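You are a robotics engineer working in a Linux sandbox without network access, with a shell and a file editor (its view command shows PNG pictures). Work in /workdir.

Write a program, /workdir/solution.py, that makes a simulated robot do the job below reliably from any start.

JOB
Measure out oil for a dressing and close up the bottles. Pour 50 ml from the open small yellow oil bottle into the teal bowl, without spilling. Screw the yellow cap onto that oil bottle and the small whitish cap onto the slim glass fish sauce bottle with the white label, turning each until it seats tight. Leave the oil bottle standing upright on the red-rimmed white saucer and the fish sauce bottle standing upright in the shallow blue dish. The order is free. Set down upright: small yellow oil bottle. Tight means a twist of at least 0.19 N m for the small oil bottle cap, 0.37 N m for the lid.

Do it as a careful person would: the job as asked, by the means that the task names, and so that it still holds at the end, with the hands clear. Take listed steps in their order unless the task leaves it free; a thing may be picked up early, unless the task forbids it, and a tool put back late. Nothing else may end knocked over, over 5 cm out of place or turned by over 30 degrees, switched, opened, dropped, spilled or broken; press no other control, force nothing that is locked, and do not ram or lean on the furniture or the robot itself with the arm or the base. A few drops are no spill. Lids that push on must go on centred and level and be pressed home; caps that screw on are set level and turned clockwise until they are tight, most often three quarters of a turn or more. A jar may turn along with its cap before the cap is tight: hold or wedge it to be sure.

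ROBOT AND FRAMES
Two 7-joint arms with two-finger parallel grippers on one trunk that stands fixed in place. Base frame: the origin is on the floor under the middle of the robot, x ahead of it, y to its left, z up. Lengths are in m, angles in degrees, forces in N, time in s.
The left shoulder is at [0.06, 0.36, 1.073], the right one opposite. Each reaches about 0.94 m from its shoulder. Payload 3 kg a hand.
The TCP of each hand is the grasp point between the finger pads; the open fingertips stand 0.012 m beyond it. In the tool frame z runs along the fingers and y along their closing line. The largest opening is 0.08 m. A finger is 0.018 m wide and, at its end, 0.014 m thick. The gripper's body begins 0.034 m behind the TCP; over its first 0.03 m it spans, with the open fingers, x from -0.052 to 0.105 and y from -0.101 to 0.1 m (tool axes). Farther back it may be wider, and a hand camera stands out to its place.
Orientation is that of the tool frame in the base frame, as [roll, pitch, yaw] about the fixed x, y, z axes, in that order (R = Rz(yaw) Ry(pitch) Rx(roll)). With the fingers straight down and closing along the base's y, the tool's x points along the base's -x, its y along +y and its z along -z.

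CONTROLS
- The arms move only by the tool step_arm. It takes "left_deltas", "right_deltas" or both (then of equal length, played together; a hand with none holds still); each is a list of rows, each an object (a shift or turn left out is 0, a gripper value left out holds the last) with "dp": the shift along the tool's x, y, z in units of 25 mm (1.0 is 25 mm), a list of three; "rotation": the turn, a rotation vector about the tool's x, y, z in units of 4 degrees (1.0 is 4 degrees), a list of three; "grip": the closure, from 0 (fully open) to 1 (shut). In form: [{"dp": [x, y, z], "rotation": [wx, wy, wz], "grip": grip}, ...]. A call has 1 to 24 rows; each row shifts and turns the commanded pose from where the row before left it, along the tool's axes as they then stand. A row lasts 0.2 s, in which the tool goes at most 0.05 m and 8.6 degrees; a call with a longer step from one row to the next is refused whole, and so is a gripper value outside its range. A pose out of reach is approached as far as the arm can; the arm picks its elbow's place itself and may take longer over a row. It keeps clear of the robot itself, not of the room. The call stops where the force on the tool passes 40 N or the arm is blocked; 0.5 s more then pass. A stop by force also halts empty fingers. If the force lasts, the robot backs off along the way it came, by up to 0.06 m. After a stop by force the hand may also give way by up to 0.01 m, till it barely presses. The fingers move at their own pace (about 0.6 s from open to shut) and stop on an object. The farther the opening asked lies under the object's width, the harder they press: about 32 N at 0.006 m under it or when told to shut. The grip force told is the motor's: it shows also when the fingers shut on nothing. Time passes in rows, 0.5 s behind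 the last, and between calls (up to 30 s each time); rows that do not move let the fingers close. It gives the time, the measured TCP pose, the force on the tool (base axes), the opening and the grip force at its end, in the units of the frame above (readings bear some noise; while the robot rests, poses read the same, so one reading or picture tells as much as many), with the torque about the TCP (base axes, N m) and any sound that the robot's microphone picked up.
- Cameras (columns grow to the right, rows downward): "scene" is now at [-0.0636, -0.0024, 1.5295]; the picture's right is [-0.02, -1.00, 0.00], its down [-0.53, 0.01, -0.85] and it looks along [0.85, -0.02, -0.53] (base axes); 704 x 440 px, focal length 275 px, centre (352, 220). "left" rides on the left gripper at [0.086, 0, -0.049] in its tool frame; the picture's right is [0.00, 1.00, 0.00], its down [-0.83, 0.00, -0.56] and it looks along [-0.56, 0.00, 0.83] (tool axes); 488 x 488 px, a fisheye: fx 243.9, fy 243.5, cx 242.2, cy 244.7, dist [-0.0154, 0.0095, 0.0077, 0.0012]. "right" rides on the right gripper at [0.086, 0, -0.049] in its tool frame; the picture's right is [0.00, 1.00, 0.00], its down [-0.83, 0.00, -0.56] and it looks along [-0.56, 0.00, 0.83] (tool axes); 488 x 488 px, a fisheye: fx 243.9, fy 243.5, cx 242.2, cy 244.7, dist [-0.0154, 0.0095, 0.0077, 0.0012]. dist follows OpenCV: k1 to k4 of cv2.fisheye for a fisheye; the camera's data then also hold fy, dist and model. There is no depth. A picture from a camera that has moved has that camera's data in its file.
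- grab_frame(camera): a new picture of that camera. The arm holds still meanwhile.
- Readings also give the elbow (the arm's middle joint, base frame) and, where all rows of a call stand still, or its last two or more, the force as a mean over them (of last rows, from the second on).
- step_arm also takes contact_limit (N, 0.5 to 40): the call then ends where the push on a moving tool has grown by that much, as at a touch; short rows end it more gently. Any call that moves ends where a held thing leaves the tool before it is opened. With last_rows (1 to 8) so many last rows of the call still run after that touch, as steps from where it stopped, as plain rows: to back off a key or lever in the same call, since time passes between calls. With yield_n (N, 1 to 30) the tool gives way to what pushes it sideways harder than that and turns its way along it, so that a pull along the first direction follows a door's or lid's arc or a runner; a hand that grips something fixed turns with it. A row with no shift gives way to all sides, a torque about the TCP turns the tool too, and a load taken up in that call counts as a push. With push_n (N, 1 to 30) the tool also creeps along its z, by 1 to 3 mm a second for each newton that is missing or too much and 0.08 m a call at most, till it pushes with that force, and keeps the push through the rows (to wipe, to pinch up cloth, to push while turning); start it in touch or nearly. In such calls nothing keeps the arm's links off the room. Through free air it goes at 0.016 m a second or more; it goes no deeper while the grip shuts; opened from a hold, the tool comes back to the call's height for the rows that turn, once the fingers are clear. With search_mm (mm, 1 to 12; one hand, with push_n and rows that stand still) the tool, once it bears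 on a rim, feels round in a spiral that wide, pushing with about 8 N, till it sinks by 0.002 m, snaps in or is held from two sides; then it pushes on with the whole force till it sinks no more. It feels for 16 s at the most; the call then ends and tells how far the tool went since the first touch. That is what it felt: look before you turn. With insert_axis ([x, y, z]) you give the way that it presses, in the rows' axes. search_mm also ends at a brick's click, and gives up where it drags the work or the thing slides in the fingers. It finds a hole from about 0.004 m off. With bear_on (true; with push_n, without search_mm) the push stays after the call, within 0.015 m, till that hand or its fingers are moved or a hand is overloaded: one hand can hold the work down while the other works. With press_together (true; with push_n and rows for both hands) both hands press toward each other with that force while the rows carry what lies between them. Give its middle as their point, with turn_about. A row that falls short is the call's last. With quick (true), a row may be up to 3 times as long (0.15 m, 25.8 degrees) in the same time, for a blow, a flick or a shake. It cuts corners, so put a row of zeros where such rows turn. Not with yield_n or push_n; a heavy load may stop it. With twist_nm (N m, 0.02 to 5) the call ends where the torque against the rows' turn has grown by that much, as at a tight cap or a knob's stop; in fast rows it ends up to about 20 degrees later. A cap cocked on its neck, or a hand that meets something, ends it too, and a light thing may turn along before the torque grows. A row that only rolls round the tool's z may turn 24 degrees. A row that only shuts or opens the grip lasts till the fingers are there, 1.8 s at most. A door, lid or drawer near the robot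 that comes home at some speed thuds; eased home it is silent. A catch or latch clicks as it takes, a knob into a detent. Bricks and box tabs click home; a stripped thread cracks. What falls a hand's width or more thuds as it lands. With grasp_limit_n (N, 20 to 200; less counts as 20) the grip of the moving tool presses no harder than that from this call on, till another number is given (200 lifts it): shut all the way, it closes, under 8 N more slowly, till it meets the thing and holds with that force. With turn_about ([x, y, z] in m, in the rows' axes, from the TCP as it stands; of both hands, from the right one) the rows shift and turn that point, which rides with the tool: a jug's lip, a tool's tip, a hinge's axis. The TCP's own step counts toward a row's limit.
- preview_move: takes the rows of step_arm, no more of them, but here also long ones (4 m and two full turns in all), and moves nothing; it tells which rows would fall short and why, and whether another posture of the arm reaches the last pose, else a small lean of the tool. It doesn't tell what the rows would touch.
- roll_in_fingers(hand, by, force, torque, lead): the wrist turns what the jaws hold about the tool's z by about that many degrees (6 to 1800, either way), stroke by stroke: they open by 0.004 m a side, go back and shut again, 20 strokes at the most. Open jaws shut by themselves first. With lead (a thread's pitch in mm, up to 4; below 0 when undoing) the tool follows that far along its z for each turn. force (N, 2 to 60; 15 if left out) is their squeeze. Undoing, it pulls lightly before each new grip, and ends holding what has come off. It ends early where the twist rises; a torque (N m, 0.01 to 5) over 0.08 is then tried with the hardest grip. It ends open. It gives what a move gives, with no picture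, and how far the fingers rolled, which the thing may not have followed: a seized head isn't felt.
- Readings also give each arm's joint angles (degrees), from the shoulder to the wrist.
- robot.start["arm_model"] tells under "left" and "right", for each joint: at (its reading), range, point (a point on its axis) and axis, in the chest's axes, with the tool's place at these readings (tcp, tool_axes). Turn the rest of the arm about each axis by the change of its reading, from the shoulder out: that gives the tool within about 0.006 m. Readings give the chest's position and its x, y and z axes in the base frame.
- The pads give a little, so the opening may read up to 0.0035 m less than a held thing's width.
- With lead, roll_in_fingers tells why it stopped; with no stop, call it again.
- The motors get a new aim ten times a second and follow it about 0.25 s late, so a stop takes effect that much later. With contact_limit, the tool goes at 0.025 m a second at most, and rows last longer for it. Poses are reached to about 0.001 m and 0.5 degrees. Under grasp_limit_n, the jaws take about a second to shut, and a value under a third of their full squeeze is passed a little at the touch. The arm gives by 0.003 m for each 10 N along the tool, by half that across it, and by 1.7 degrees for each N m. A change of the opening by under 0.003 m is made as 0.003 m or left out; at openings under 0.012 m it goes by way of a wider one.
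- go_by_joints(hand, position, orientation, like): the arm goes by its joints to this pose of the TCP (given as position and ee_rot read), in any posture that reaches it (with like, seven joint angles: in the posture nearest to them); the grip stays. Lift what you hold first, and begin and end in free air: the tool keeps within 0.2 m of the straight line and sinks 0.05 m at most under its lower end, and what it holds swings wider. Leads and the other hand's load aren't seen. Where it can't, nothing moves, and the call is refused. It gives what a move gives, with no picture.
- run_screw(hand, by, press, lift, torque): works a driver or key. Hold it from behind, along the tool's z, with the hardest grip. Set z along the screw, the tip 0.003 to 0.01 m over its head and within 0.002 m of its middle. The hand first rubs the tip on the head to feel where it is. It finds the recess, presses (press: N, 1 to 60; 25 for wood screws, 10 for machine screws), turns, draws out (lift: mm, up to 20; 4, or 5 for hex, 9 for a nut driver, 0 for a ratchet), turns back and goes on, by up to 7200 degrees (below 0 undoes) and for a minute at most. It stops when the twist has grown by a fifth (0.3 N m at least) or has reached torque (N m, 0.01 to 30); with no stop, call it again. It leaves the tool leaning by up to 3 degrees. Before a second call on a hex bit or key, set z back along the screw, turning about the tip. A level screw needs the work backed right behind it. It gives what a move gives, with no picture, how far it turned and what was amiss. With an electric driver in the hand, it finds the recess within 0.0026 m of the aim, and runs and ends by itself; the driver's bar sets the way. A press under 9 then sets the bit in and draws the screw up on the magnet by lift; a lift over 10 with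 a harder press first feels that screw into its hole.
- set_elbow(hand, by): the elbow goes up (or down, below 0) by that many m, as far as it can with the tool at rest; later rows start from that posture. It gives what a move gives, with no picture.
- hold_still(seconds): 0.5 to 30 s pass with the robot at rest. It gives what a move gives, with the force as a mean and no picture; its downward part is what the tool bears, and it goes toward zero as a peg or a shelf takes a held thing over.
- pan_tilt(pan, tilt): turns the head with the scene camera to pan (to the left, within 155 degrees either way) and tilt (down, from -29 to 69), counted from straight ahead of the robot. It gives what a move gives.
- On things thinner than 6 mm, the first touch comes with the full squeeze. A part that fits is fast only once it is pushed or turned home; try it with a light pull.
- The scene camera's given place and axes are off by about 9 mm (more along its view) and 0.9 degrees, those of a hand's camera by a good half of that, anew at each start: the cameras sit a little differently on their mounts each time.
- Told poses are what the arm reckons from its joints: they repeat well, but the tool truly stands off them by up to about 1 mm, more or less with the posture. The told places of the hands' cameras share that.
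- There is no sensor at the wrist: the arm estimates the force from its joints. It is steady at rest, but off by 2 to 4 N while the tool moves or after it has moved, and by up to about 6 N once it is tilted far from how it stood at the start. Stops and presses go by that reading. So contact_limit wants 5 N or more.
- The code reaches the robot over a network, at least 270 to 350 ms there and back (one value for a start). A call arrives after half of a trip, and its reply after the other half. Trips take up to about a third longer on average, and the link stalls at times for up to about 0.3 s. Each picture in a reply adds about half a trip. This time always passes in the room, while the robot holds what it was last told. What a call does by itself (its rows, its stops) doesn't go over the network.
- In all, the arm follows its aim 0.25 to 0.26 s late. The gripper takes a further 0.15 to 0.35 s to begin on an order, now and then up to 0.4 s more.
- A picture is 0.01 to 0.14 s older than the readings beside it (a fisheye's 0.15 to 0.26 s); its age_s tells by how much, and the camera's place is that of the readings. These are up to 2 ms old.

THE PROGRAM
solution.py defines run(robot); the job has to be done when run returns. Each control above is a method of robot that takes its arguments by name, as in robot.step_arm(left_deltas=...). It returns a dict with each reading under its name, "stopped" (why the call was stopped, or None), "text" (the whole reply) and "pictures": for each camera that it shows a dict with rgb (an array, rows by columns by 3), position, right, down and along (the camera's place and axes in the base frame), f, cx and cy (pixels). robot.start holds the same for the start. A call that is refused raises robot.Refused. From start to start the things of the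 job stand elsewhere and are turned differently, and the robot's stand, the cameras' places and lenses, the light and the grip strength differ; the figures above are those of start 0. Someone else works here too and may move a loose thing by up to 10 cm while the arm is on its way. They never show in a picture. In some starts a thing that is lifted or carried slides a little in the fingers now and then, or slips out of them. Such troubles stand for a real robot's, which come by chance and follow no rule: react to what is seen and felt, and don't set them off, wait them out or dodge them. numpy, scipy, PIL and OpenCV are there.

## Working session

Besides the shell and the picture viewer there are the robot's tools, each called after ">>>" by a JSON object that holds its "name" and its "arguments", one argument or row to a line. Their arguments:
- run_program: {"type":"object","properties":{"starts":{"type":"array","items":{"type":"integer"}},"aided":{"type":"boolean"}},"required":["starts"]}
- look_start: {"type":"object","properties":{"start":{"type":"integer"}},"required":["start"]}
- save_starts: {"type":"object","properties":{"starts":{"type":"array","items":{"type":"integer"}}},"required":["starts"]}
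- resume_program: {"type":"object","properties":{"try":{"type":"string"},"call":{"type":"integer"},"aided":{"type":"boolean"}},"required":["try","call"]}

Start 0 reads:
t: 0.0
left_position: [0.4889, 0.2183, 1.337]
left_ee_rot: [180.0, 0.0, -180.0]
left_force: [0.0, 0.0, 0.0]
left_torque: [0.0, 0.0, 0.0]
left_gripper_width: 0.0799
left_finger_force: 0.1
left_joint angles: [12.1, -15.0, 4.9, 95.5, 1.3, 99.4, 17.2]
left_elbow: [0.0561, 0.354, 1.3999]
right_position: [0.4679, -0.1278, 1.3426]
right_ee_rot: [-180.0, 0.0, -180.0]
right_force: [0.0, 0.0, 0.0]
right_torque: [0.0, 0.0, 0.0]
right_gripper_width: 0.0799
right_finger_force: 0.1
right_joint angles: [21.2, -11.5, 7.1, 91.0, 1.4, 100.4, 28.4]
right_elbow: [0.0719, -0.344, 1.3987]
chest position: [-0.0001, 0.0001, 1.0731]
chest axes: [[1.0, -0.0004, 0.0], [0.0004, 1.0, 0.0], [0.0, 0.0, 1.0]]
head pan, tilt: [-1.4, 32.1]
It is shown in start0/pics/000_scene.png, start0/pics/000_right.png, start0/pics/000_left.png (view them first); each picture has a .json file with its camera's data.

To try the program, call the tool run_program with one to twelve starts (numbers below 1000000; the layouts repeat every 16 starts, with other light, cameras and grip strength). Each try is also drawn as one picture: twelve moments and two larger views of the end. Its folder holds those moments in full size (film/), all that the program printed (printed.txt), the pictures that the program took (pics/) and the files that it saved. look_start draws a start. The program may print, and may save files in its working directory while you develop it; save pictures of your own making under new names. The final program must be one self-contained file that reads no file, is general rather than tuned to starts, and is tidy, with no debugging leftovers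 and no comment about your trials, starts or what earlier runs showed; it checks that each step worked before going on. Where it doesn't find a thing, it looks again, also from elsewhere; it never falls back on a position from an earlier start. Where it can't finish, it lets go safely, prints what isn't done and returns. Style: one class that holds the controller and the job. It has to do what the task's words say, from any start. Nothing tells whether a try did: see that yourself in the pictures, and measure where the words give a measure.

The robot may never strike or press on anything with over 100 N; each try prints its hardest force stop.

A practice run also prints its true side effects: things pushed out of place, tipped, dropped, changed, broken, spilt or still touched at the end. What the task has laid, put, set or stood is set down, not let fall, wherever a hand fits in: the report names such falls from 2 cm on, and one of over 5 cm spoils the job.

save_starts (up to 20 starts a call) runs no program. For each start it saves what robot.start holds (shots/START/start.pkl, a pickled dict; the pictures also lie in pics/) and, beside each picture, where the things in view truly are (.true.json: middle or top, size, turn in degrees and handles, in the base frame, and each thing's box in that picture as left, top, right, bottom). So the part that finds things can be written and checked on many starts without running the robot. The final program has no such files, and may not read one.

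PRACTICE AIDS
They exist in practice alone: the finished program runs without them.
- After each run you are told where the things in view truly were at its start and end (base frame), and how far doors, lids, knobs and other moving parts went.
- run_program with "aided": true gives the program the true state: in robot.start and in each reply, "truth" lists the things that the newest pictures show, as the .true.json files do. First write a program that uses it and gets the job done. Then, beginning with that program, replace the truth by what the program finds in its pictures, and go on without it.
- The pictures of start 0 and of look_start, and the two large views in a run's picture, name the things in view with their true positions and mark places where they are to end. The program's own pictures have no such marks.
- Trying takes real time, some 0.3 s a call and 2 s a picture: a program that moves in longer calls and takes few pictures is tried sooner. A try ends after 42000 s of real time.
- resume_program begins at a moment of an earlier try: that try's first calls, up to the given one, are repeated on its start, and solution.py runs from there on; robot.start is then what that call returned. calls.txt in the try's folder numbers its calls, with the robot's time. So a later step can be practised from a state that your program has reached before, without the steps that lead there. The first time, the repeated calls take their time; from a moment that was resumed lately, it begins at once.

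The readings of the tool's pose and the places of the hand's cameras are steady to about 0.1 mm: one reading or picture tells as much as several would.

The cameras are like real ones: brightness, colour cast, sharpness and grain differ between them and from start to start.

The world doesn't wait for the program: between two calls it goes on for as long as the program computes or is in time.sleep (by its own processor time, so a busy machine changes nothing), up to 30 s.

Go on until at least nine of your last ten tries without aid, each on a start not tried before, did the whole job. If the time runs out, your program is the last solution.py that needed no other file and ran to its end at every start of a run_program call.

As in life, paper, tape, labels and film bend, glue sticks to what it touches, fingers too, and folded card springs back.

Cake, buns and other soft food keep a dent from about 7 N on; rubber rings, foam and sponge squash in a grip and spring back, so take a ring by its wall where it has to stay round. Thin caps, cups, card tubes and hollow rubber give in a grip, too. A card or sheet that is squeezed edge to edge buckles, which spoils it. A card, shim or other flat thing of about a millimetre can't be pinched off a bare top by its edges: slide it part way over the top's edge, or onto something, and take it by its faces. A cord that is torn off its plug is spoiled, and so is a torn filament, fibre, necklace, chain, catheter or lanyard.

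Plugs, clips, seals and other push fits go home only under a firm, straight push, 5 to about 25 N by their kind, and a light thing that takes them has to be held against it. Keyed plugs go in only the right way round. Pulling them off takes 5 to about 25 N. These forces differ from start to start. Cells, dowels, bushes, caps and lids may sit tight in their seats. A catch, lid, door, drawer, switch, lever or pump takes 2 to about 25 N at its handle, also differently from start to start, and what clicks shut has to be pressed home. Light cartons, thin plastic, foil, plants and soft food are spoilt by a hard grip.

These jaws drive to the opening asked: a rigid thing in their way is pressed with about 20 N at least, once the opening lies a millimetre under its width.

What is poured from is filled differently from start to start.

```bash
cd /workdir && ls -laR . | head -50 && cat start0/pics/*.json; nproc; free -g; python3 -V; python3 -c "import cv2, numpy, scipy; print(cv2.__version__, numpy.__version__, scipy.__version__)"; pip list 2>/dev/null
```

```text
.:
total 16
drwxr-xr-x  4 agent agent 4096 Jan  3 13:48 .
drwxr-xr-x 22 root  root  4096 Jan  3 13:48 ..
drwxr-xr-x  2 agent agent 4096 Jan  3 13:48 pics
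drwxr-xr-x  3 agent agent 4096 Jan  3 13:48 start0

./pics:
total 8
drwxr-xr-x 2 agent agent 4096 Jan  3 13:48 .
drwxr-xr-x 4 agent agent 4096 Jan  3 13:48 ..

./start0:
total 12
drwxr-xr-x 3 agent agent 4096 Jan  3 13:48 .
drwxr-xr-x 4 agent agent 4096 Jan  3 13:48 ..
drwxr-xr-x 2 agent agent 4096 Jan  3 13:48 pics

./start0/pics:
total 1100
drwxr-xr-x 2 agent agent   4096 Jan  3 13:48 .
drwxr-xr-x 3 agent agent   4096 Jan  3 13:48 ..
-rw-r--r-- 1 agent agent    272 Jan  1  1970 000_left.json
-rw-r--r-- 1 agent agent 290534 Jan  1  1970 000_left.png
-rw-r--r-- 1 agent agent    274 Jan  1  1970 000_right.json
-rw-r--r-- 1 agent agent 310073 Jan  1  1970 000_right.png
-rw-r--r-- 1 agent agent    200 Jan  1  1970 000_scene.json
-rw-r--r-- 1 agent agent 500007 Jan  1  1970 000_scene.png
{"position": [0.4038, 0.2179, 1.3851], "right": [0.0005, 1.0, -0.0011], "down": [0.8269, 0.0001, 0.5624], "along": [0.5624, -0.0012, -0.8269], "f": 243.9, "cx": 242.2, "cy": 244.7, "fy": 243.5, "dist": [-0.0154, 0.0095, 0.0077, 0.0012], "model": "fisheye", "age_s": 0.207}{"position": [0.3815, -0.1278, 1.3913], "right": [0.0017, 1.0, -0.0012], "down": [0.8269, -0.0007, 0.5623], "along": [0.5623, -0.0019, -0.8269], "f": 243.9, "cx": 242.2, "cy": 244.7, "fy": 243.5, "dist": [-0.0154, 0.0095, 0.0077, 0.0012], "model": "fisheye", "age_s": 0.215}{"position": [-0.0636, -0.0024, 1.5295], "right": [-0.0241, -0.9997, 0.0], "down": [-0.5314, 0.0128, -0.847], "along": [0.8468, -0.0204, -0.5316], "f": 274.9, "cx": 352.0, "cy": 220.0, "age_s": 0.116}2
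               total        used        free      shared  buff/cache   available
Mem:               3           0           3           0           0           3
Swap:              0           0           0
Python 3.13.15
4.12.0 2.3.5 1.16.1
```

View /workdir/start0/pics/000_scene.png

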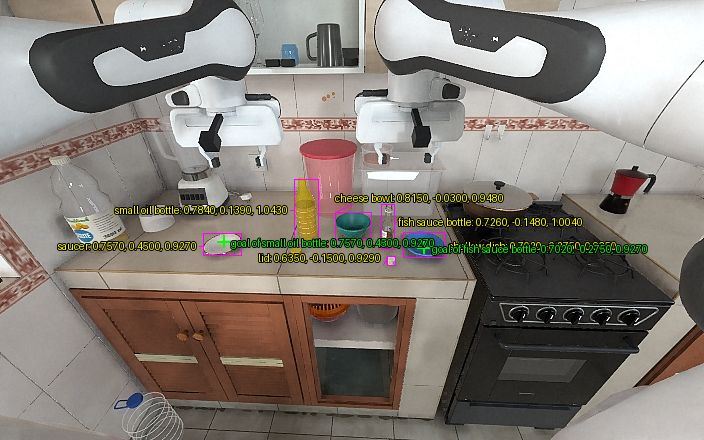

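View /workdir/start0/pics/000_right.png

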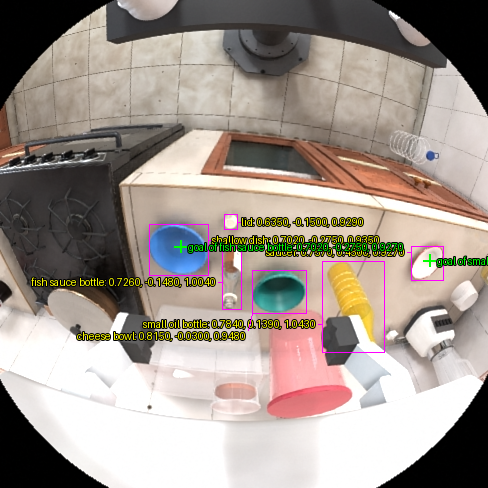

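View /workdir/start0/pics/000_left.png

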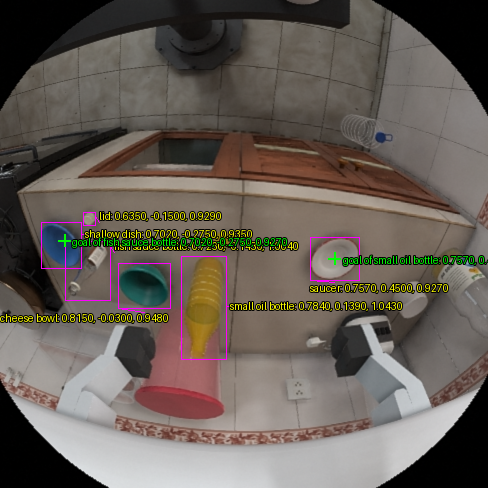

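>>> {"name": "save_starts", "arguments": {
  "starts": [0,1,2,3,4,5,6,7,8,9,10,11,12,13,14,15]
}}

```text
shots/0: start.pkl, pics/000_scene.true.json, pics/000_right.true.json, pics/000_left.true.json
shots/1: start.pkl, pics/000_scene.true.json, pics/000_right.true.json, pics/000_left.true.json
shots/2: start.pkl, pics/000_scene.true.json, pics/000_right.true.json, pics/000_left.true.json
shots/3: start.pkl, pics/000_scene.true.json, pics/000_right.true.json, pics/000_left.true.json
shots/4: start.pkl, pics/000_scene.true.json, pics/000_right.true.json, pics/000_left.true.json
shots/5: start.pkl, pics/000_scene.true.json, pics/000_right.true.json, pics/000_left.true.json
shots/6: start.pkl, pics/000_scene.true.json, pics/000_right.true.json, pics/000_left.true.json
shots/7: start.pkl, pics/000_scene.true.json, pics/000_right.true.json, pics/000_left.true.json
shots/8: start.pkl, pics/000_scene.true.json, pics/000_right.true.json, pics/000_left.true.json
shots/9: start.pkl, pics/000_scene.true.json, pics/000_right.true.json, pics/000_left.true.json
shots/10: start.pkl, pics/000_scene.true.json, pics/000_right.true.json, pics/000_left.true.json
shots/11: start.pkl, pics/000_scene.true.json, pics/000_right.true.json, pics/000_left.true.json
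shots/12: start.pkl, pics/000_scene.true.json, pics/000_right.true.json, pics/000_left.true.json
shots/13: start.pkl, pics/000_scene.true.json, pics/000_right.true.json, pics/000_left.true.json
shots/14: start.pkl, pics/000_scene.true.json, pics/000_right.true.json, pics/000_left.true.json
shots/15: start.pkl, pics/000_scene.true.json, pics/000_right.true.json, pics/000_left.true.json
```

```bash
cd /workdir && ls shots/0 shots/0/pics; cat shots/0/pics/000_scene.true.json; echo; cat shots/0/pics/000_left.true.json; echo; python3 -c "
import pickle
d=pickle.load(open('shots/0/start.pkl','rb'))
for k,v in d.items():
    if k=='pictures':
        for c,p in v.items(): print(c,{a:(b.shape if a=='rgb' else b) for a,b in p.items()})
    else: print(k,repr(v))
"
```

```text
shots/0:
pics
start.pkl

shots/0/pics:
000_left.json
000_left.png
000_left.true.json
000_right.json
000_right.png
000_right.true.json
000_scene.json
000_scene.png
000_scene.true.json
{"time_s": 0.0, "things": [{"name": "fish sauce bottle", "centre": [0.726, -0.148, 1.004], "size": [0.042, 0.042, 0.168], "yaw": 133.0, "tilt": 0, "foot_top_z": [0.92, 1.088], "box": [381, 204, 394, 249]}, {"name": "shallow dish", "centre": [0.702, -0.275, 0.935], "size": [0.136, 0.129, 0.03], "yaw": -84.0, "tilt": 0, "foot_top_z": [0.92, 0.95], "box": [403, 232, 445, 257]}, {"name": "small oil bottle", "centre": [0.784, 0.139, 1.043], "size": [0.072, 0.069, 0.246], "yaw": -130.0, "tilt": 0, "foot_top_z": [0.92, 1.166], "box": [294, 179, 318, 244]}, {"name": "cheese bowl", "centre": [0.815, -0.03, 0.948], "size": [0.13, 0.124, 0.056], "yaw": -95.0, "tilt": 0, "foot_top_z": [0.92, 0.976], "box": [335, 212, 371, 239]}, {"name": "saucer", "centre": [0.757, 0.45, 0.927], "size": [0.13, 0.13, 0.015], "yaw": -124.0, "tilt": 0, "foot_top_z":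 [0.92, 0.935], "box": [203, 233, 241, 255]}, {"name": "lid", "centre": [0.635, -0.15, 0.929], "size": [0.028, 0.028, 0.018], "yaw": -95.0, "tilt": 0, "foot_top_z": [0.92, 0.938], "box": [387, 256, 395, 265]}]}
{"time_s": 0.0, "things": [{"name": "fish sauce bottle", "centre": [0.726, -0.148, 1.004], "size": [0.042, 0.042, 0.168], "yaw": 133.0, "tilt": 0, "foot_top_z": [0.92, 1.088], "box": [65, 241, 110, 300]}, {"name": "shallow dish", "centre": [0.702, -0.275, 0.935], "size": [0.136, 0.129, 0.03], "yaw": -84.0, "tilt": 0, "foot_top_z": [0.92, 0.95], "box": [41, 222, 81, 268]}, {"name": "small oil bottle", "centre": [0.784, 0.139, 1.043], "size": [0.072, 0.069, 0.246], "yaw": -130.0, "tilt": 0, "foot_top_z": [0.92, 1.166], "box": [181, 256, 226, 359]}, {"name": "cheese bowl", "centre": [0.815, -0.03, 0.948], "size": [0.13, 0.124, 0.056], "yaw": -95.0, "tilt": 0, "foot_top_z": [0.92, 0.976], "box": [118, 263, 170, 308]}, {"name": "saucer", "centre": [0.757, 0.45, 0.927], "size": [0.13, 0.13, 0.015], "yaw": -124.0, "tilt": 0, "foot_top_z": [0.92, 0.935], "box": [310, 237, 359, 280]}, {"name": "lid", "centre": [0.635, -0.15, 0.929], "size": [0.028, 0.028, 0.018], "yaw": -95.0, "tilt": 0, "foot_top_z": [0.92, 0.938], "box": [83, 212, 95, 225]}]}
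stopped None
text 't: 0.0\nleft_position: [0.4889, 0.2183, 1.337]\nleft_ee_rot: [180.0, 0.0, -180.0]\nleft_force: [0.0, 0.0, 0.0]\nleft_torque: [0.0, 0.0, 0.0]\nleft_gripper_width: 0.0799\nleft_finger_force: 0.1\nleft_joint angles: [12.1, -15.0, 4.9, 95.5, 1.3, 99.4, 17.2]\nleft_elbow: [0.0561, 0.354, 1.3999]\nright_position: [0.4679, -0.1278, 1.3426]\nright_ee_rot: [-180.0, 0.0, -180.0]\nright_force: [0.0, 0.0, 0.0]\nright_torque: [0.0, 0.0, 0.0]\nright_gripper_width: 0.0799\nright_finger_force: 0.1\nright_joint angles: [21.2, -11.5, 7.1, 91.0, 1.4, 100.4, 28.4]\nright_elbow: [0.0719, -0.344, 1.3987]\nchest position: [-0.0001, 0.0001, 1.0731]\nchest axes: [[1.0, -0.0004, 0.0], [0.0004, 1.0, 0.0], [0.0, 0.0, 1.0]]\nhead pan, tilt: [-1.4, 32.1]'
t 0.0
left_position [0.4889, 0.2183, 1.337]
left_ee_rot [180.0, 0.0, -180.0]
left_force [0.0, 0.0, 0.0]
left_torque [0.0, 0.0, 0.0]
left_gripper_width 0.0799
left_finger_force 0.1
left_joint angles [12.1, -15.0, 4.9, 95.5, 1.3, 99.4, 17.2]
left_elbow [0.0561, 0.354, 1.3999]
right_position [0.4679, -0.1278, 1.3426]
right_ee_rot [-180.0, 0.0, -180.0]
right_force [0.0, 0.0, 0.0]
right_torque [0.0, 0.0, 0.0]
right_gripper_width 0.0799
right_finger_force 0.1
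right_joint angles [21.2, -11.5, 7.1, 91.0, 1.4, 100.4, 28.4]
right_elbow [0.0719, -0.344, 1.3987]
chest position [-0.0001, 0.0001, 1.0731]
chest axes [[1.0, -0.0004, 0.0], [0.0004, 1.0, 0.0], [0.0, 0.0, 1.0]]
head pan, tilt [-1.4, 32.1]
scene {'position': array([-0.0636, -0.0024,  1.5295]), 'right': array([-0.0241, -0.9997,  0.    ]), 'down': array([-0.5314,  0.0128, -0.847 ]), 'along': array([ 0.8468, -0.0204, -0.5316]), 'f': 274.9, 'cx': 352.0, 'cy': 220.0, 'age_s': 0.116, 'rgb': (440, 704, 3)}
right {'position': array([ 0.3815, -0.1278,  1.3913]), 'right': array([ 0.0017,  1.    , -0.0012]), 'down': array([ 8.269e-01, -7.000e-04,  5.623e-01]), 'along': array([ 0.5623, -0.0019, -0.8269]), 'f': 243.9, 'cx': 242.2, 'cy': 244.7, 'fy': 243.5, 'dist': array([-0.0154,  0.0095,  0.0077,  0.0012]), 'model': 'fisheye', 'age_s': 0.215, 'rgb': (488, 488, 3)}
left {'position': array([0.4038, 0.2179, 1.3851]), 'right': array([ 5.0e-04,  1.0e+00, -1.1e-03]), 'down': array([8.269e-01, 1.000e-04, 5.624e-01]), 'along': array([ 0.5624, -0.0012, -0.8269]), 'f': 243.9, 'cx': 242.2, 'cy': 244.7, 'fy': 243.5, 'dist': array([-0.0154,  0.0095,  0.0077,  0.0012]), 'model': 'fisheye', 'age_s': 0.207, 'rgb': (488, 488, 3)}
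arm_model {'left': {'at': [12.13, -15.0, 4.93, 95.49, 1.29, 99.45, 17.16], 'range': [[-164.0, 164.0], [-99.0, 99.0], [-164.0, 164.0], [6.0, 174.0], [-164.0, 164.0], [-33.0, 179.0], [-209.0, 119.0]], 'point': [[0.06, 0.36, 0.0], [0.06, 0.36, 0.0], [-0.02, 0.3772, 0.3052], [0.0561, 0.3536, 0.3265], [0.4047, 0.2444, 0.471], [0.4047, 0.2444, 0.471], [0.4888, 0.2185, 0.364]], 'axis': [[0.0, 0.0, -1.0], [0.2101, 0.9777, 0.0], [0.2531, -0.0544, -0.9659], [0.2905, 0.9566, 0.0223], [-0.9428, 0.2901, -0.1644], [0.2941, 0.9558, 0.0001], [-0.0002, 0.0, 1.0]], 'slides': [False, False, False, False, False, False, False], 'tcp': [0.4888, 0.2185, 0.264], 'tool_axes': [[-1.0, -0.0009, -0.0002], [-0.0009, 1.0, 0.0], [0.0002, 0.0, -1.0]]}, 'right': {'at': [21.22, -11.45, 7.1, 90.95, 1.42, 100.43, 28.44], 'range': [[-164.0, 164.0], [-99.0, 99.0], [-164.0, 164.0], [6.0, 174.0], [-164.0, 164.0], [-33.0, 179.0], [-209.0, 119.0]], 'point': [[0.06, -0.36, 0.0], [0.06, -0.36, 0.0], [0.0015, -0.3827, 0.3097], [0.0726, -0.3442, 0.326], [0.3906, -0.1696, 0.4765], [0.3906, -0.1696, 0.4765], [0.468, -0.1277, 0.3695]], 'axis': [[0.0, 0.0, 1.0], [-0.362, 0.9322, 0.0], [-0.1851, -0.0719, 0.9801], [-0.4721, 0.8812, -0.0245], [0.8649, 0.4683, 0.1807], [-0.4762, 0.8794, -0.0001], [-0.0002, -0.0002, -1.0]], 'slides': [False, False, False, False, False, False, False], 'tcp': [0.468, -0.1278, 0.2695], 'tool_axes': [[-1.0, 0.0001, 0.0002], [0.0001, 1.0, -0.0002], [-0.0002, -0.0002, -1.0]]}}
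```

```bash
cd /workdir && python3 -c "
import json,pickle
for s in range(16):
    th={}
    for c in ['scene','left','right']:
        for t in json.load(open(f'shots/{s}/pics/000_{c}.true.json'))['things']:
            th.setdefault(t['name'],t).setdefault('seen',[]).append(c[0])
    d=pickle.load(open(f'shots/{s}/start.pkl','rb'))
    print(s,d['left_position'],d['right_position'],d['chest position'],d['head pan, tilt'])
    for n in sorted(th):
        t=th[n]; print('   ',n,t['centre'],t['size'],t['yaw'],t['tilt'],t['foot_top_z'],t['seen'],{k:v for k,v in t.items() if k not in ('name','centre','size','yaw','tilt','foot_top_z','box','seen')})
"
python3 -c "
import cv2,numpy as np
for k in range(4):
    ims=[cv2.resize(cv2.imread(f'/workdir/shots/{s}/pics/000_scene.png')[110:330,130:570],None,fx=2,fy=2,interpolation=cv2.INTER_CUBIC) for s in range(4*k,4*k+4)]
    cv2.imwrite(f'/tmp/m{k}.png',np.vstack([np.hstack(ims[:2]),np.hstack(ims[2:])]))
"
```

```text
0 [0.4889, 0.2183, 1.337] [0.4679, -0.1278, 1.3426] [-0.0001, 0.0001, 1.0731] [-1.4, 32.1]
    cheese bowl [0.815, -0.03, 0.948] [0.13, 0.124, 0.056] -95.0 0 [0.92, 0.976] ['s', 'l', 'r'] {}
    fish sauce bottle [0.726, -0.148, 1.004] [0.042, 0.042, 0.168] 133.0 0 [0.92, 1.088] ['s', 'l', 'r'] {}
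    lid [0.635, -0.15, 0.929] [0.028, 0.028, 0.018] -95.0 0 [0.92, 0.938] ['s', 'l', 'r'] {}
    saucer [0.757, 0.45, 0.927] [0.13, 0.13, 0.015] -124.0 0 [0.92, 0.935] ['s', 'l', 'r'] {}
    shallow dish [0.702, -0.275, 0.935] [0.136, 0.129, 0.03] -84.0 0 [0.92, 0.95] ['s', 'l', 'r'] {}
    small oil bottle [0.784, 0.139, 1.043] [0.072, 0.069, 0.246] -130.0 0 [0.92, 1.166] ['s', 'l', 'r'] {}
1 [0.4491, 0.1834, 1.3456] [0.4602, -0.1531, 1.3739] [-0.0002, -0.0, 1.0728] [-12.6, 32.3]
    cheese bowl [0.844, -0.04, 0.948] [0.13, 0.124, 0.056] -95.0 0 [0.92, 0.976] ['s', 'l', 'r'] {}
    fish sauce bottle [0.623, -0.043, 1.004] [0.042, 0.042, 0.168] 110.0 0 [0.92, 1.088] ['s', 'l', 'r'] {}
    saucer [0.843, 0.361, 0.927] [0.13, 0.13, 0.015] -127.0 0 [0.92, 0.935] ['s', 'l', 'r'] {}
    shallow dish [0.687, -0.32, 0.935] [0.136, 0.129, 0.03] 140.0 0 [0.92, 0.95] ['s', 'l', 'r'] {}
    small oil bottle [0.835, 0.169, 1.043] [0.072, 0.069, 0.246] 11.0 0 [0.92, 1.166] ['s', 'l', 'r'] {}
2 [0.4819, 0.2529, 1.3021] [0.4712, -0.1146, 1.3002] [-0.0001, -0.0001, 1.073] [3.5, 39.3]
    cheese bowl [0.802, -0.024, 0.948] [0.13, 0.124, 0.056] -131.0 0 [0.92, 0.976] ['s', 'l', 'r'] {}
    fish sauce bottle [0.633, -0.029, 1.004] [0.042, 0.042, 0.168] 2.0 0 [0.92, 1.088] ['s', 'l', 'r'] {}
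    lid [0.674, -0.112, 0.929] [0.028, 0.028, 0.018] -92.0 0 [0.92, 0.938] ['s', 'l', 'r'] {}
    saucer [0.733, 0.399, 0.927] [0.13, 0.13, 0.015] 85.0 0 [0.92, 0.935] ['s', 'l', 'r'] {}
    shallow dish [0.818, -0.28, 0.935] [0.136, 0.129, 0.03] 66.0 0 [0.92, 0.95] ['s', 'l', 'r'] {}
    small oil bottle [0.817, 0.15, 1.043] [0.072, 0.069, 0.246] 25.0 0 [0.92, 1.166] ['s', 'l', 'r'] {}
    small oil bottle cap [0.727, 0.217, 0.927] [0.036, 0.035, 0.015] -92.0 0 [0.92, 0.935] ['s', 'l', 'r'] {}
3 [0.5368, 0.2687, 1.3543] [0.474, -0.1033, 1.3702] [0.0002, -0.0001, 1.073] [3.5, 25.9]
    cheese bowl [0.86, 0.06, 0.948] [0.13, 0.124, 0.056] -84.0 0 [0.92, 0.976] ['s', 'l', 'r'] {}
    fish sauce bottle [0.815, -0.049, 1.004] [0.042, 0.042, 0.168] -98.0 0 [0.92, 1.088] ['s', 'l', 'r'] {}
    saucer [0.924, 0.457, 0.927] [0.13, 0.13, 0.015] 115.0 0 [0.92, 0.935] ['s', 'l', 'r'] {}
    shallow dish [0.888, -0.236, 0.935] [0.136, 0.129, 0.03] -27.0 0 [0.92, 0.95] ['s', 'l', 'r'] {}
    small oil bottle [0.687, 0.14, 1.043] [0.072, 0.069, 0.246] 96.0 0 [0.92, 1.166] ['s', 'l', 'r'] {}
4 [0.6117, 0.3085, 1.3054] [0.455, -0.1689, 1.3098] [-0.0001, 0.0001, 1.073] [6.6, 31.6]
    cheese bowl [0.807, 0.047, 0.948] [0.13, 0.124, 0.056] -86.0 0 [0.92, 0.976] ['s', 'l', 'r'] {}
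    fish sauce bottle [0.625, -0.229, 1.004] [0.042, 0.042, 0.168] -83.0 0 [0.92, 1.088] ['s', 'l', 'r'] {}
    lid [0.648, -0.101, 0.929] [0.028, 0.028, 0.018] -86.0 0 [0.92, 0.938] ['s', 'l', 'r'] {}
    saucer [0.624, 0.559, 0.927] [0.13, 0.13, 0.015] 38.0 0 [0.92, 0.935] ['s', 'l', 'r'] {}
    shallow dish [0.814, -0.201, 0.935] [0.136, 0.129, 0.03] 130.0 0 [0.92, 0.95] ['s', 'l', 'r'] {}
    small blue glass [0.999, 0.283, 1.514] [0.06, 0.057, 0.062] -86.0 0 [1.483, 1.545] ['s', 'l', 'r'] {}
    small oil bottle [0.787, 0.186, 1.043] [0.072, 0.069, 0.246] -78.0 0 [0.92, 1.166] ['s', 'l', 'r'] {}
    small oil bottle cap [0.662, 0.231, 0.927] [0.036, 0.035, 0.015] -86.0 0 [0.92, 0.935] ['s', 'l', 'r'] {}
    tall tub lid [0.998, 0.167, 1.196] [0.232, 0.232, 0.008] -86.0 0 [1.192, 1.2] ['s', 'l', 'r'] {}
5 [0.4522, 0.1761, 1.3717] [0.4567, -0.1639, 1.3959] [-0.0001, -0.0, 1.073] [0.8, 35.7]
    cheese bowl [0.836, 0.071, 0.948] [0.13, 0.124, 0.056] 0.0 0 [0.92, 0.976] ['s', 'l', 'r'] {}
    fish sauce bottle [0.621, -0.296, 1.004] [0.042, 0.042, 0.168] 97.0 0 [0.92, 1.088] ['s', 'l', 'r'] {}
    saucer [0.832, 0.481, 0.927] [0.13, 0.13, 0.015] -64.0 0 [0.92, 0.935] ['s', 'l', 'r'] {}
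    shallow dish [0.797, -0.278, 0.935] [0.136, 0.129, 0.03] -83.0 0 [0.92, 0.95] ['s', 'l', 'r'] {}
    small oil bottle [0.666, 0.057, 1.043] [0.072, 0.069, 0.246] -161.0 0 [0.92, 1.166] ['s', 'l', 'r'] {}
6 [0.4879, 0.2834, 1.3567] [0.5196, -0.148, 1.3054] [0.0, 0.0002, 1.0729] [-4.9, 34.3]
    cheese bowl [0.825, -0.045, 0.948] [0.13, 0.124, 0.056] 86.0 0 [0.92, 0.976] ['s', 'l', 'r'] {}
    fish sauce bottle [0.632, 0.049, 1.004] [0.042, 0.042, 0.168] -89.0 0 [0.92, 1.088] ['s', 'l', 'r'] {}
    lid [0.639, -0.143, 0.929] [0.028, 0.028, 0.018] -91.0 0 [0.92, 0.938] ['s', 'l', 'r'] {}
    saucer [0.797, 0.45, 0.927] [0.13, 0.13, 0.015] 89.0 0 [0.92, 0.935] ['s', 'l', 'r'] {}
    shallow dish [0.783, -0.232, 0.935] [0.136, 0.129, 0.03] 146.0 0 [0.92, 0.95] ['s', 'l', 'r'] {}
    small oil bottle [0.817, 0.132, 1.043] [0.072, 0.069, 0.246] -73.0 0 [0.92, 1.166] ['s', 'l', 'r'] {}
7 [0.5525, 0.2537, 1.3476] [0.4716, -0.1148, 1.3466] [0.0001, -0.0002, 1.0729] [13.6, 35.5]
    cheese bowl [0.749, 0.055, 0.948] [0.13, 0.124, 0.056] -80.0 0 [0.92, 0.976] ['s', 'l', 'r'] {}
    fish sauce bottle [0.657, -0.108, 1.004] [0.042, 0.042, 0.168] -85.0 0 [0.92, 1.088] ['s', 'l', 'r'] {}
    lid [0.618, -0.061, 0.929] [0.028, 0.028, 0.018] -88.0 0 [0.92, 0.938] ['s', 'l', 'r'] {}
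    saucer [0.74, 0.592, 0.927] [0.13, 0.13, 0.015] -158.0 0 [0.92, 0.935] ['s', 'l', 'r'] {}
    shallow dish [0.797, -0.151, 0.935] [0.136, 0.129, 0.03] 32.0 0 [0.92, 0.95] ['s', 'l', 'r'] {}
    small oil bottle [0.603, 0.102, 1.043] [0.072, 0.069, 0.246] -62.0 0 [0.92, 1.166] ['s', 'l', 'r'] {}
    small oil bottle cap [0.644, 0.27, 0.927] [0.036, 0.035, 0.015] -88.0 0 [0.92, 0.935] ['s', 'l', 'r'] {}
8 [0.5543, 0.2607, 1.3201] [0.4691, -0.1236, 1.3329] [-0.0001, 0.0, 1.073] [7.1, 30.4]
    cheese bowl [0.788, 0.114, 0.948] [0.13, 0.124, 0.056] -71.0 0 [0.92, 0.976] ['s', 'l', 'r'] {}
    fish sauce bottle [0.686, -0.105, 1.004] [0.042, 0.042, 0.168] 26.0 0 [0.92, 1.088] ['s', 'l', 'r'] {}
    lid [0.614, -0.123, 0.929] [0.028, 0.028, 0.018] -92.0 0 [0.92, 0.938] ['s', 'l', 'r'] {}
    saucer [0.844, 0.508, 0.927] [0.13, 0.13, 0.015] 178.0 0 [0.92, 0.935] ['s', 'l', 'r'] {}
    shallow dish [0.783, -0.289, 0.935] [0.136, 0.129, 0.03] 154.0 0 [0.92, 0.95] ['s', 'l', 'r'] {}
    small oil bottle [0.626, 0.108, 1.043] [0.072, 0.069, 0.246] -147.0 0 [0.92, 1.166] ['s', 'l', 'r'] {}
    small oil bottle cap [0.664, 0.206, 0.927] [0.036, 0.035, 0.015] -92.0 0 [0.92, 0.935] ['s', 'l', 'r'] {}
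9 [0.4441, 0.1966, 1.3877] [0.4633, -0.1435, 1.3862] [-0.0, 0.0002, 1.0729] [5.3, 33.2]
    cheese bowl [0.772, -0.082, 0.948] [0.13, 0.124, 0.056] -85.0 0 [0.92, 0.976] ['s', 'l', 'r'] {}
    fish sauce bottle [0.623, -0.084, 1.004] [0.042, 0.042, 0.168] 26.0 0 [0.92, 1.088] ['s', 'l', 'r'] {}
    saucer [0.722, 0.475, 0.927] [0.13, 0.13, 0.015] 86.0 0 [0.92, 0.935] ['s', 'l', 'r'] {}
    shallow dish [0.77, -0.355, 0.935] [0.136, 0.129, 0.03] -49.0 0 [0.92, 0.95] ['s', 'l', 'r'] {}
    small oil bottle [0.794, 0.109, 1.043] [0.072, 0.069, 0.246] -140.0 0 [0.92, 1.166] ['s', 'l', 'r'] {}
10 [0.3279, 0.4387, 1.3503] [0.3331, 0.0379, 1.3568] [-0.0001, 0.0001, 1.0731] [38.6, 35.2]
    cheese bowl [0.721, 0.509, 0.948] [0.13, 0.124, 0.056] 35.0 0 [0.92, 0.976] ['s', 'l', 'r'] {}
    fish sauce bottle [0.568, 0.352, 1.004] [0.042, 0.042, 0.168] -53.0 0 [0.92, 1.088] ['s', 'l', 'r'] {}
    saucer [0.497, 0.948, 0.927] [0.13, 0.13, 0.015] -34.0 0 [0.92, 0.935] ['s', 'l', 'r'] {}
    shallow dish [0.759, 0.218, 0.935] [0.136, 0.129, 0.03] -89.0 0 [0.92, 0.95] ['s', 'l', 'r'] {}
    small oil bottle [0.581, 0.652, 1.043] [0.072, 0.069, 0.246] -55.0 0 [0.92, 1.166] ['s', 'l', 'r'] {}
11 [0.3045, 0.4515, 1.3912] [0.3299, 0.0642, 1.3231] [0.0002, -0.0, 1.073] [29.7, 31.5]
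    cheese bowl [0.655, 0.391, 0.948] [0.13, 0.124, 0.056] 121.0 0 [0.92, 0.976] ['s', 'l', 'r'] {}
    fish sauce bottle [0.509, 0.324, 1.004] [0.042, 0.042, 0.168] -96.0 0 [0.92, 1.088] ['s', 'l', 'r'] {}
    saucer [0.49, 0.842, 0.927] [0.13, 0.13, 0.015] -64.0 0 [0.92, 0.935] ['s', 'l', 'r'] {}
    shallow dish [0.798, 0.268, 0.935] [0.136, 0.129, 0.03] -128.0 0 [0.92, 0.95] ['s', 'l', 'r'] {}
    small oil bottle [0.49, 0.625, 1.043] [0.072, 0.069, 0.246] -9.0 0 [0.92, 1.166] ['s', 'l', 'r'] {}
12 [0.5759, 0.389, 1.3241] [0.5715, -0.1701, 1.3129] [-0.0002, 0.0, 1.0728] [4.0, 28.3]
    cheese bowl [0.797, 0.063, 0.948] [0.13, 0.124, 0.056] -86.0 0 [0.92, 0.976] ['s', 'l', 'r'] {}
    fish sauce bottle [0.692, 0.032, 1.004] [0.042, 0.042, 0.168] 142.0 0 [0.92, 1.088] ['s', 'l', 'r'] {}
    lid [0.636, -0.083, 0.929] [0.028, 0.028, 0.018] -86.0 0 [0.92, 0.938] ['s', 'l', 'r'] {}
    saucer [0.861, 0.402, 0.927] [0.13, 0.13, 0.015] -8.0 0 [0.92, 0.935] ['s', 'l', 'r'] {}
    shallow dish [0.76, -0.235, 0.935] [0.136, 0.129, 0.03] 16.0 0 [0.92, 0.95] ['s', 'l', 'r'] {}
    small oil bottle [0.665, 0.138, 1.043] [0.072, 0.069, 0.246] 145.0 0 [0.92, 1.166] ['s', 'l', 'r'] {}
    small oil bottle cap [0.655, 0.249, 0.927] [0.036, 0.035, 0.015] -86.0 0 [0.92, 0.935] ['s', 'l', 'r'] {}
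13 [0.4598, 0.155, 1.3705] [0.5264, -0.2842, 1.3748] [0.0001, 0.0001, 1.0729] [8.9, 39.6]
    cheese bowl [0.69, -0.082, 0.948] [0.13, 0.124, 0.056] 154.0 0 [0.92, 0.976] ['s', 'l', 'r'] {}
    fish sauce bottle [0.586, -0.214, 1.004] [0.042, 0.042, 0.168] 2.0 0 [0.92, 1.088] ['s', 'l', 'r'] {}
    saucer [0.671, 0.412, 0.927] [0.13, 0.13, 0.015] 165.0 0 [0.92, 0.935] ['s', 'l', 'r'] {}
    shallow dish [0.763, -0.315, 0.935] [0.136, 0.129, 0.03] 21.0 0 [0.92, 0.95] ['s', 'l', 'r'] {}
    small oil bottle [0.785, 0.052, 1.043] [0.072, 0.069, 0.246] 4.0 0 [0.92, 1.166] ['s', 'l', 'r'] {}
14 [0.5135, 0.3466, 1.3744] [0.5155, -0.1181, 1.3401] [-0.0, 0.0001, 1.0729] [12.6, 35.5]
    cheese bowl [0.771, 0.144, 0.948] [0.13, 0.124, 0.056] -83.0 0 [0.92, 0.976] ['s', 'l', 'r'] {}
    fish sauce bottle [0.588, -0.081, 1.004] [0.042, 0.042, 0.168] -93.0 0 [0.92, 1.088] ['s', 'l', 'r'] {}
    lid [0.618, -0.011, 0.929] [0.028, 0.028, 0.018] -83.0 0 [0.92, 0.938] ['s', 'l', 'r'] {}
    saucer [0.803, 0.613, 0.927] [0.13, 0.13, 0.015] 43.0 0 [0.92, 0.935] ['s', 'l', 'r'] {}
    shallow dish [0.79, -0.104, 0.935] [0.136, 0.129, 0.03] 71.0 0 [0.92, 0.95] ['s', 'l', 'r'] {}
    small oil bottle [0.568, 0.171, 1.043] [0.072, 0.069, 0.246] -42.0 0 [0.92, 1.166] ['s', 'l', 'r'] {}
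15 [0.5453, 0.4068, 1.3297] [0.479, -0.0764, 1.3269] [-0.0, -0.0002, 1.073] [19.1, 27.5]
    cheese bowl [0.858, 0.06, 0.948] [0.13, 0.124, 0.056] 17.0 0 [0.92, 0.976] ['s', 'l', 'r'] {}
    fish sauce bottle [0.659, 0.118, 1.004] [0.042, 0.042, 0.168] -73.0 0 [0.92, 1.088] ['s', 'l', 'r'] {}
    lid [0.691, -0.065, 0.929] [0.028, 0.028, 0.018] -84.0 0 [0.92, 0.938] ['s', 'l', 'r'] {}
    saucer [0.705, 0.454, 0.927] [0.13, 0.13, 0.015] 27.0 0 [0.92, 0.935] ['s', 'l', 'r'] {}
    shallow dish [0.828, -0.122, 0.935] [0.136, 0.129, 0.03] -170.0 0 [0.92, 0.95] ['s', 'l', 'r'] {}
    small oil bottle [0.793, 0.232, 1.043] [0.072, 0.069, 0.246] -61.0 0 [0.92, 1.166] ['s', 'l', 'r'] {}
    small oil bottle cap [0.699, 0.268, 0.927] [0.036, 0.035, 0.015] -84.0 0 [0.92, 0.935] ['s', 'l', 'r'] {}
```

View /tmp/m0.png

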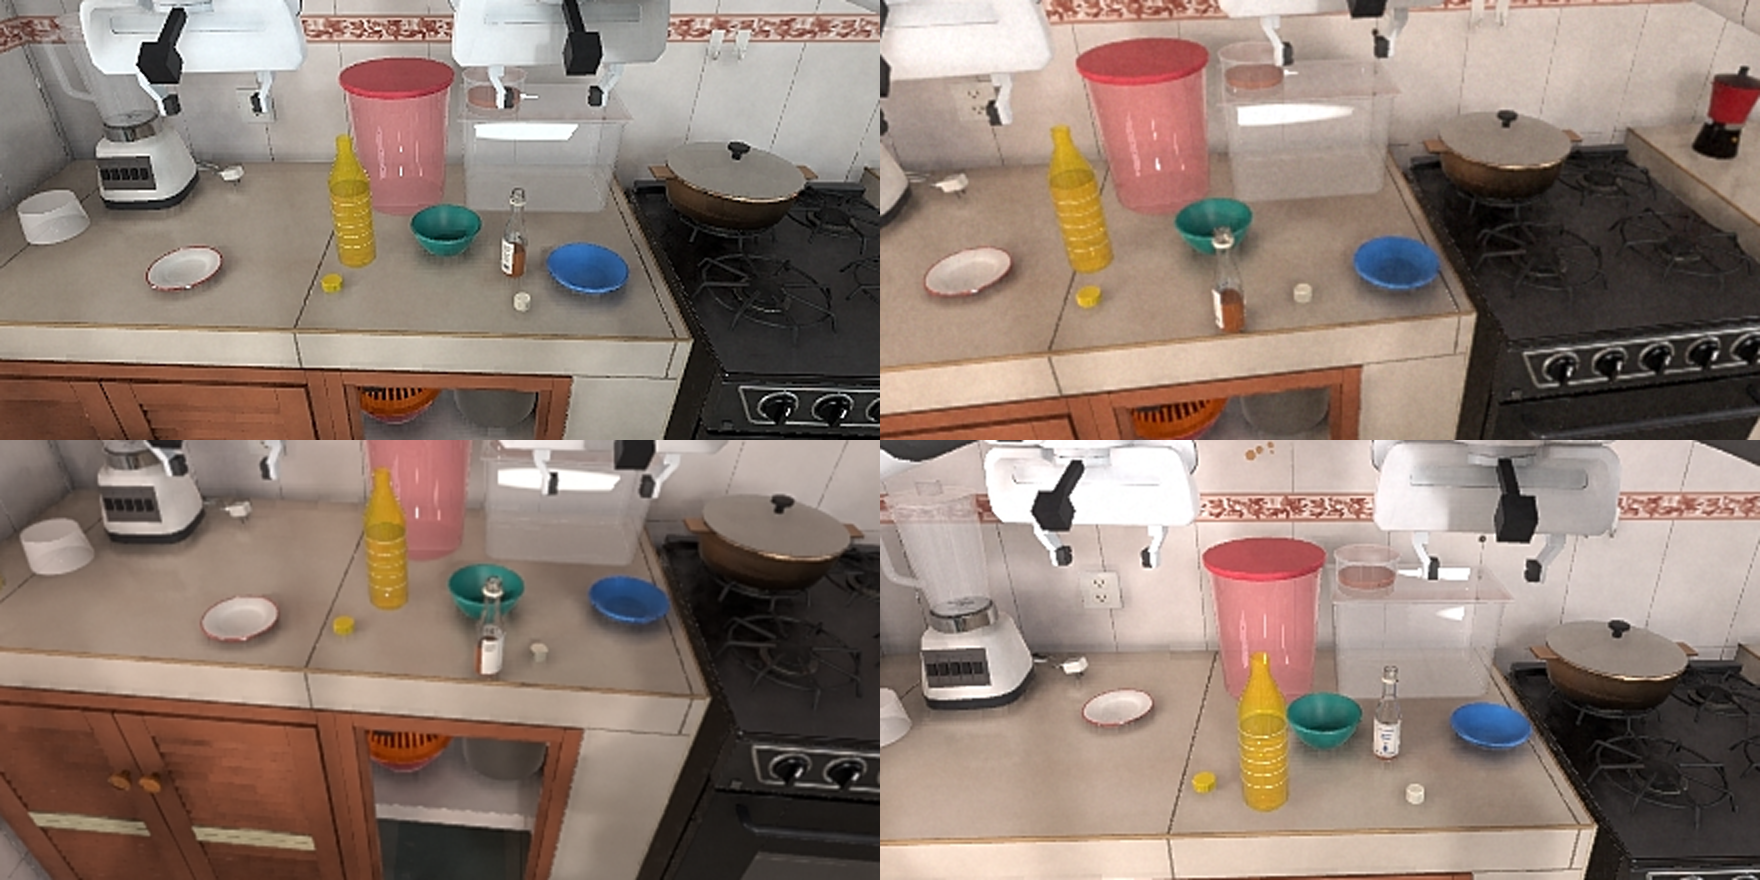

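```bash
cd /workdir && python3 -c "
import cv2,numpy as np
ims=[cv2.imread(f'/workdir/shots/{s}/pics/000_scene.png')[60:380,60:640] for s in range(4,16)]
cv2.imwrite('/tmp/m.png',np.vstack([np.hstack(ims[3*i:3*i+3]) for i in range(4)]))
"
```

```text
(no output)
```

View /tmp/m.png

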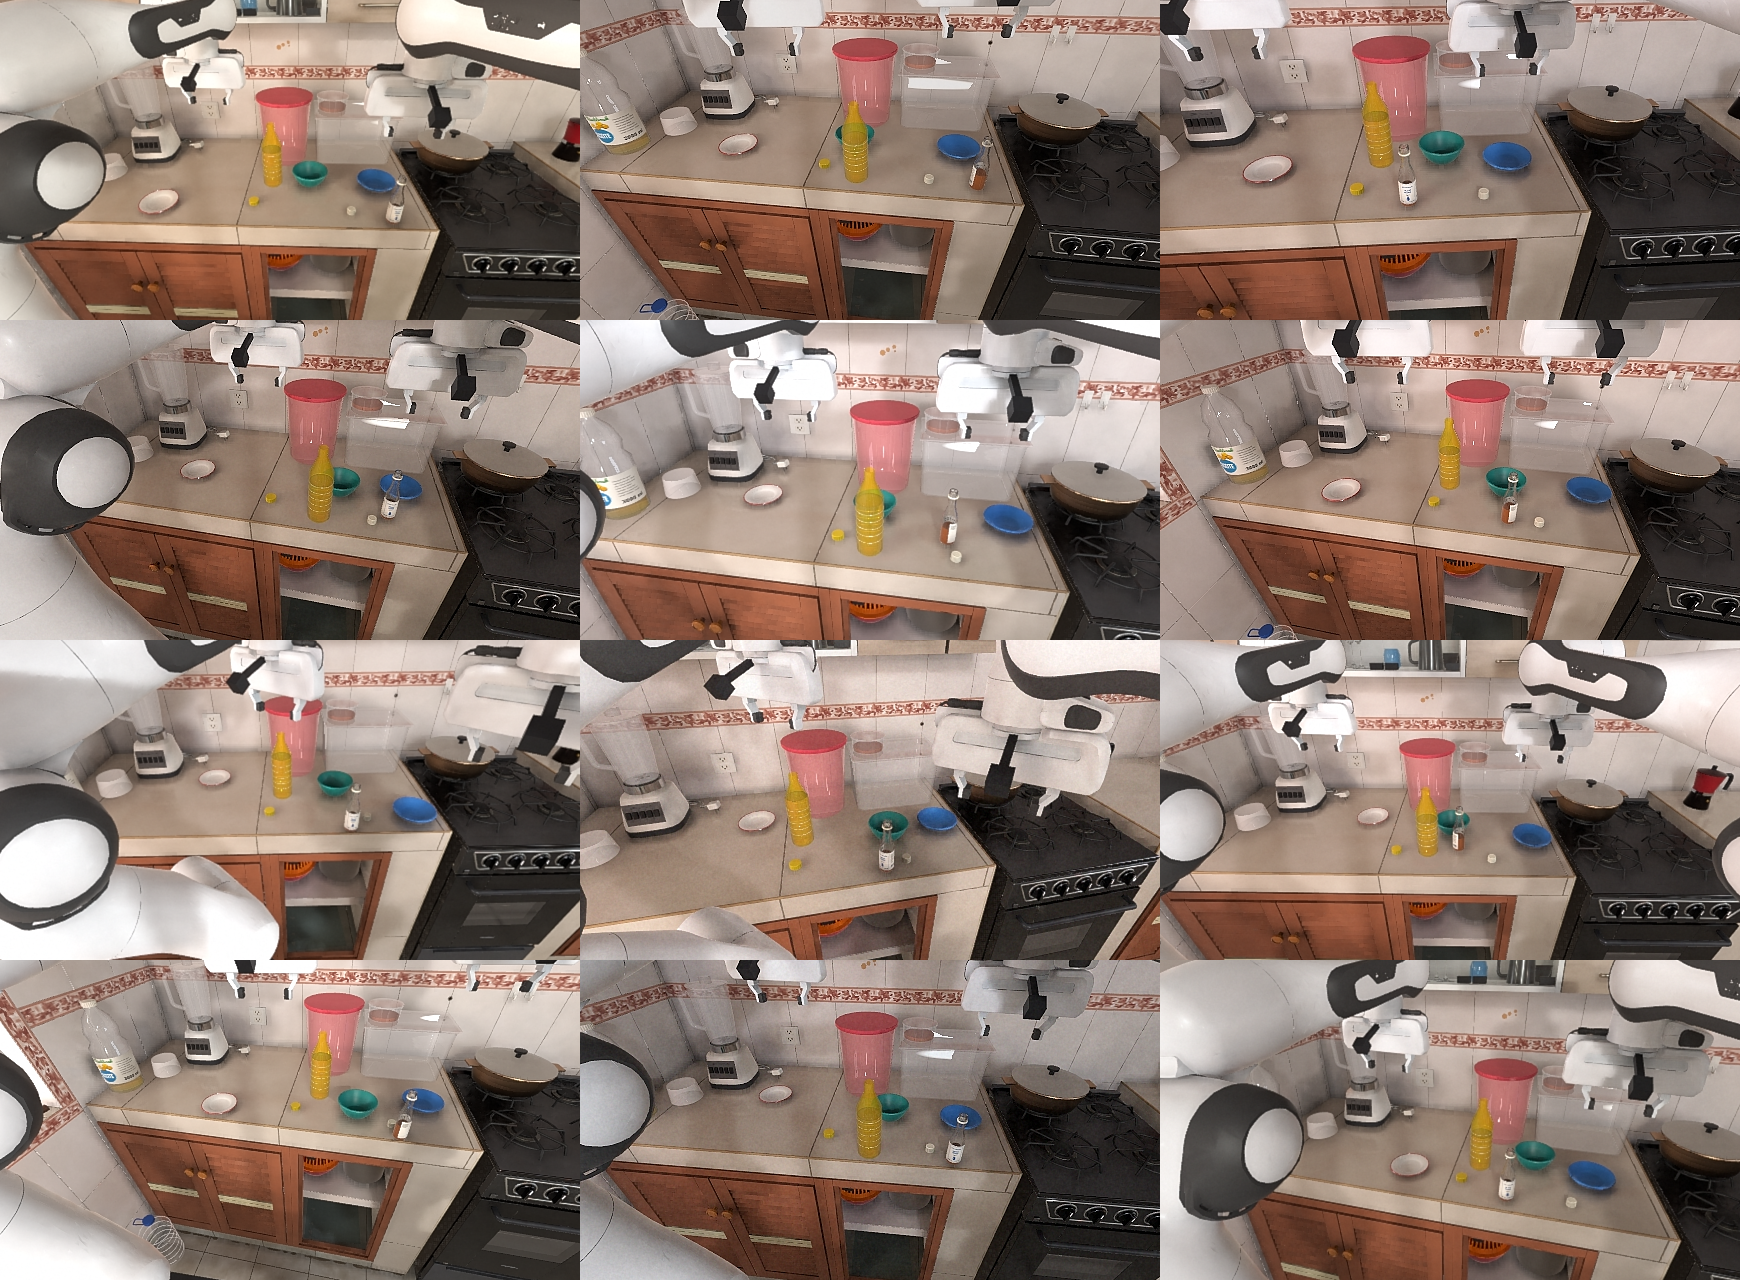

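```bash
cd /workdir && cat > solution.py <<'EOF'
import os, sys, time, json
import numpy as np
def run(robot):
    print(os.getcwd(), [m for m in dir(robot) if not m.startswith('_')])
    print(json.dumps(robot.start.get('truth'), default=str))
    t=time.time()
    r=robot.step_arm(left_deltas=[{"dp":[0,0,0.5]}]*4)
    print(time.time()-t, r['text'], list(r.keys()), list(r['pictures'].keys()))
    t=time.time()
    r=robot.preview_move(left_deltas=[{"dp":[-30,0,0.5]}])
    print(time.time()-t, r['text'], list(r.keys()))
    r=robot.preview_move(left_deltas=[{"dp":[0,0,0.5],"rotation":[0,-22,0]}])
    print(time.time()-t, r['text'], list(r.keys()))
    t=time.time()
    r=robot.grab_frame(camera='left')
    print(time.time()-t, r['text'], list(r.keys()), list(r['pictures'].keys()))
    r=robot.hold_still(seconds=2)
    print(time.time()-t, r['text'], list(r.keys()), list(r['pictures'].keys()))
    r=robot.pan_tilt(pan=0,tilt=35)
    print(time.time()-t, r['text'], list(r.keys()), list(r['pictures'].keys()))
EOF
```

```text
(no output)
```

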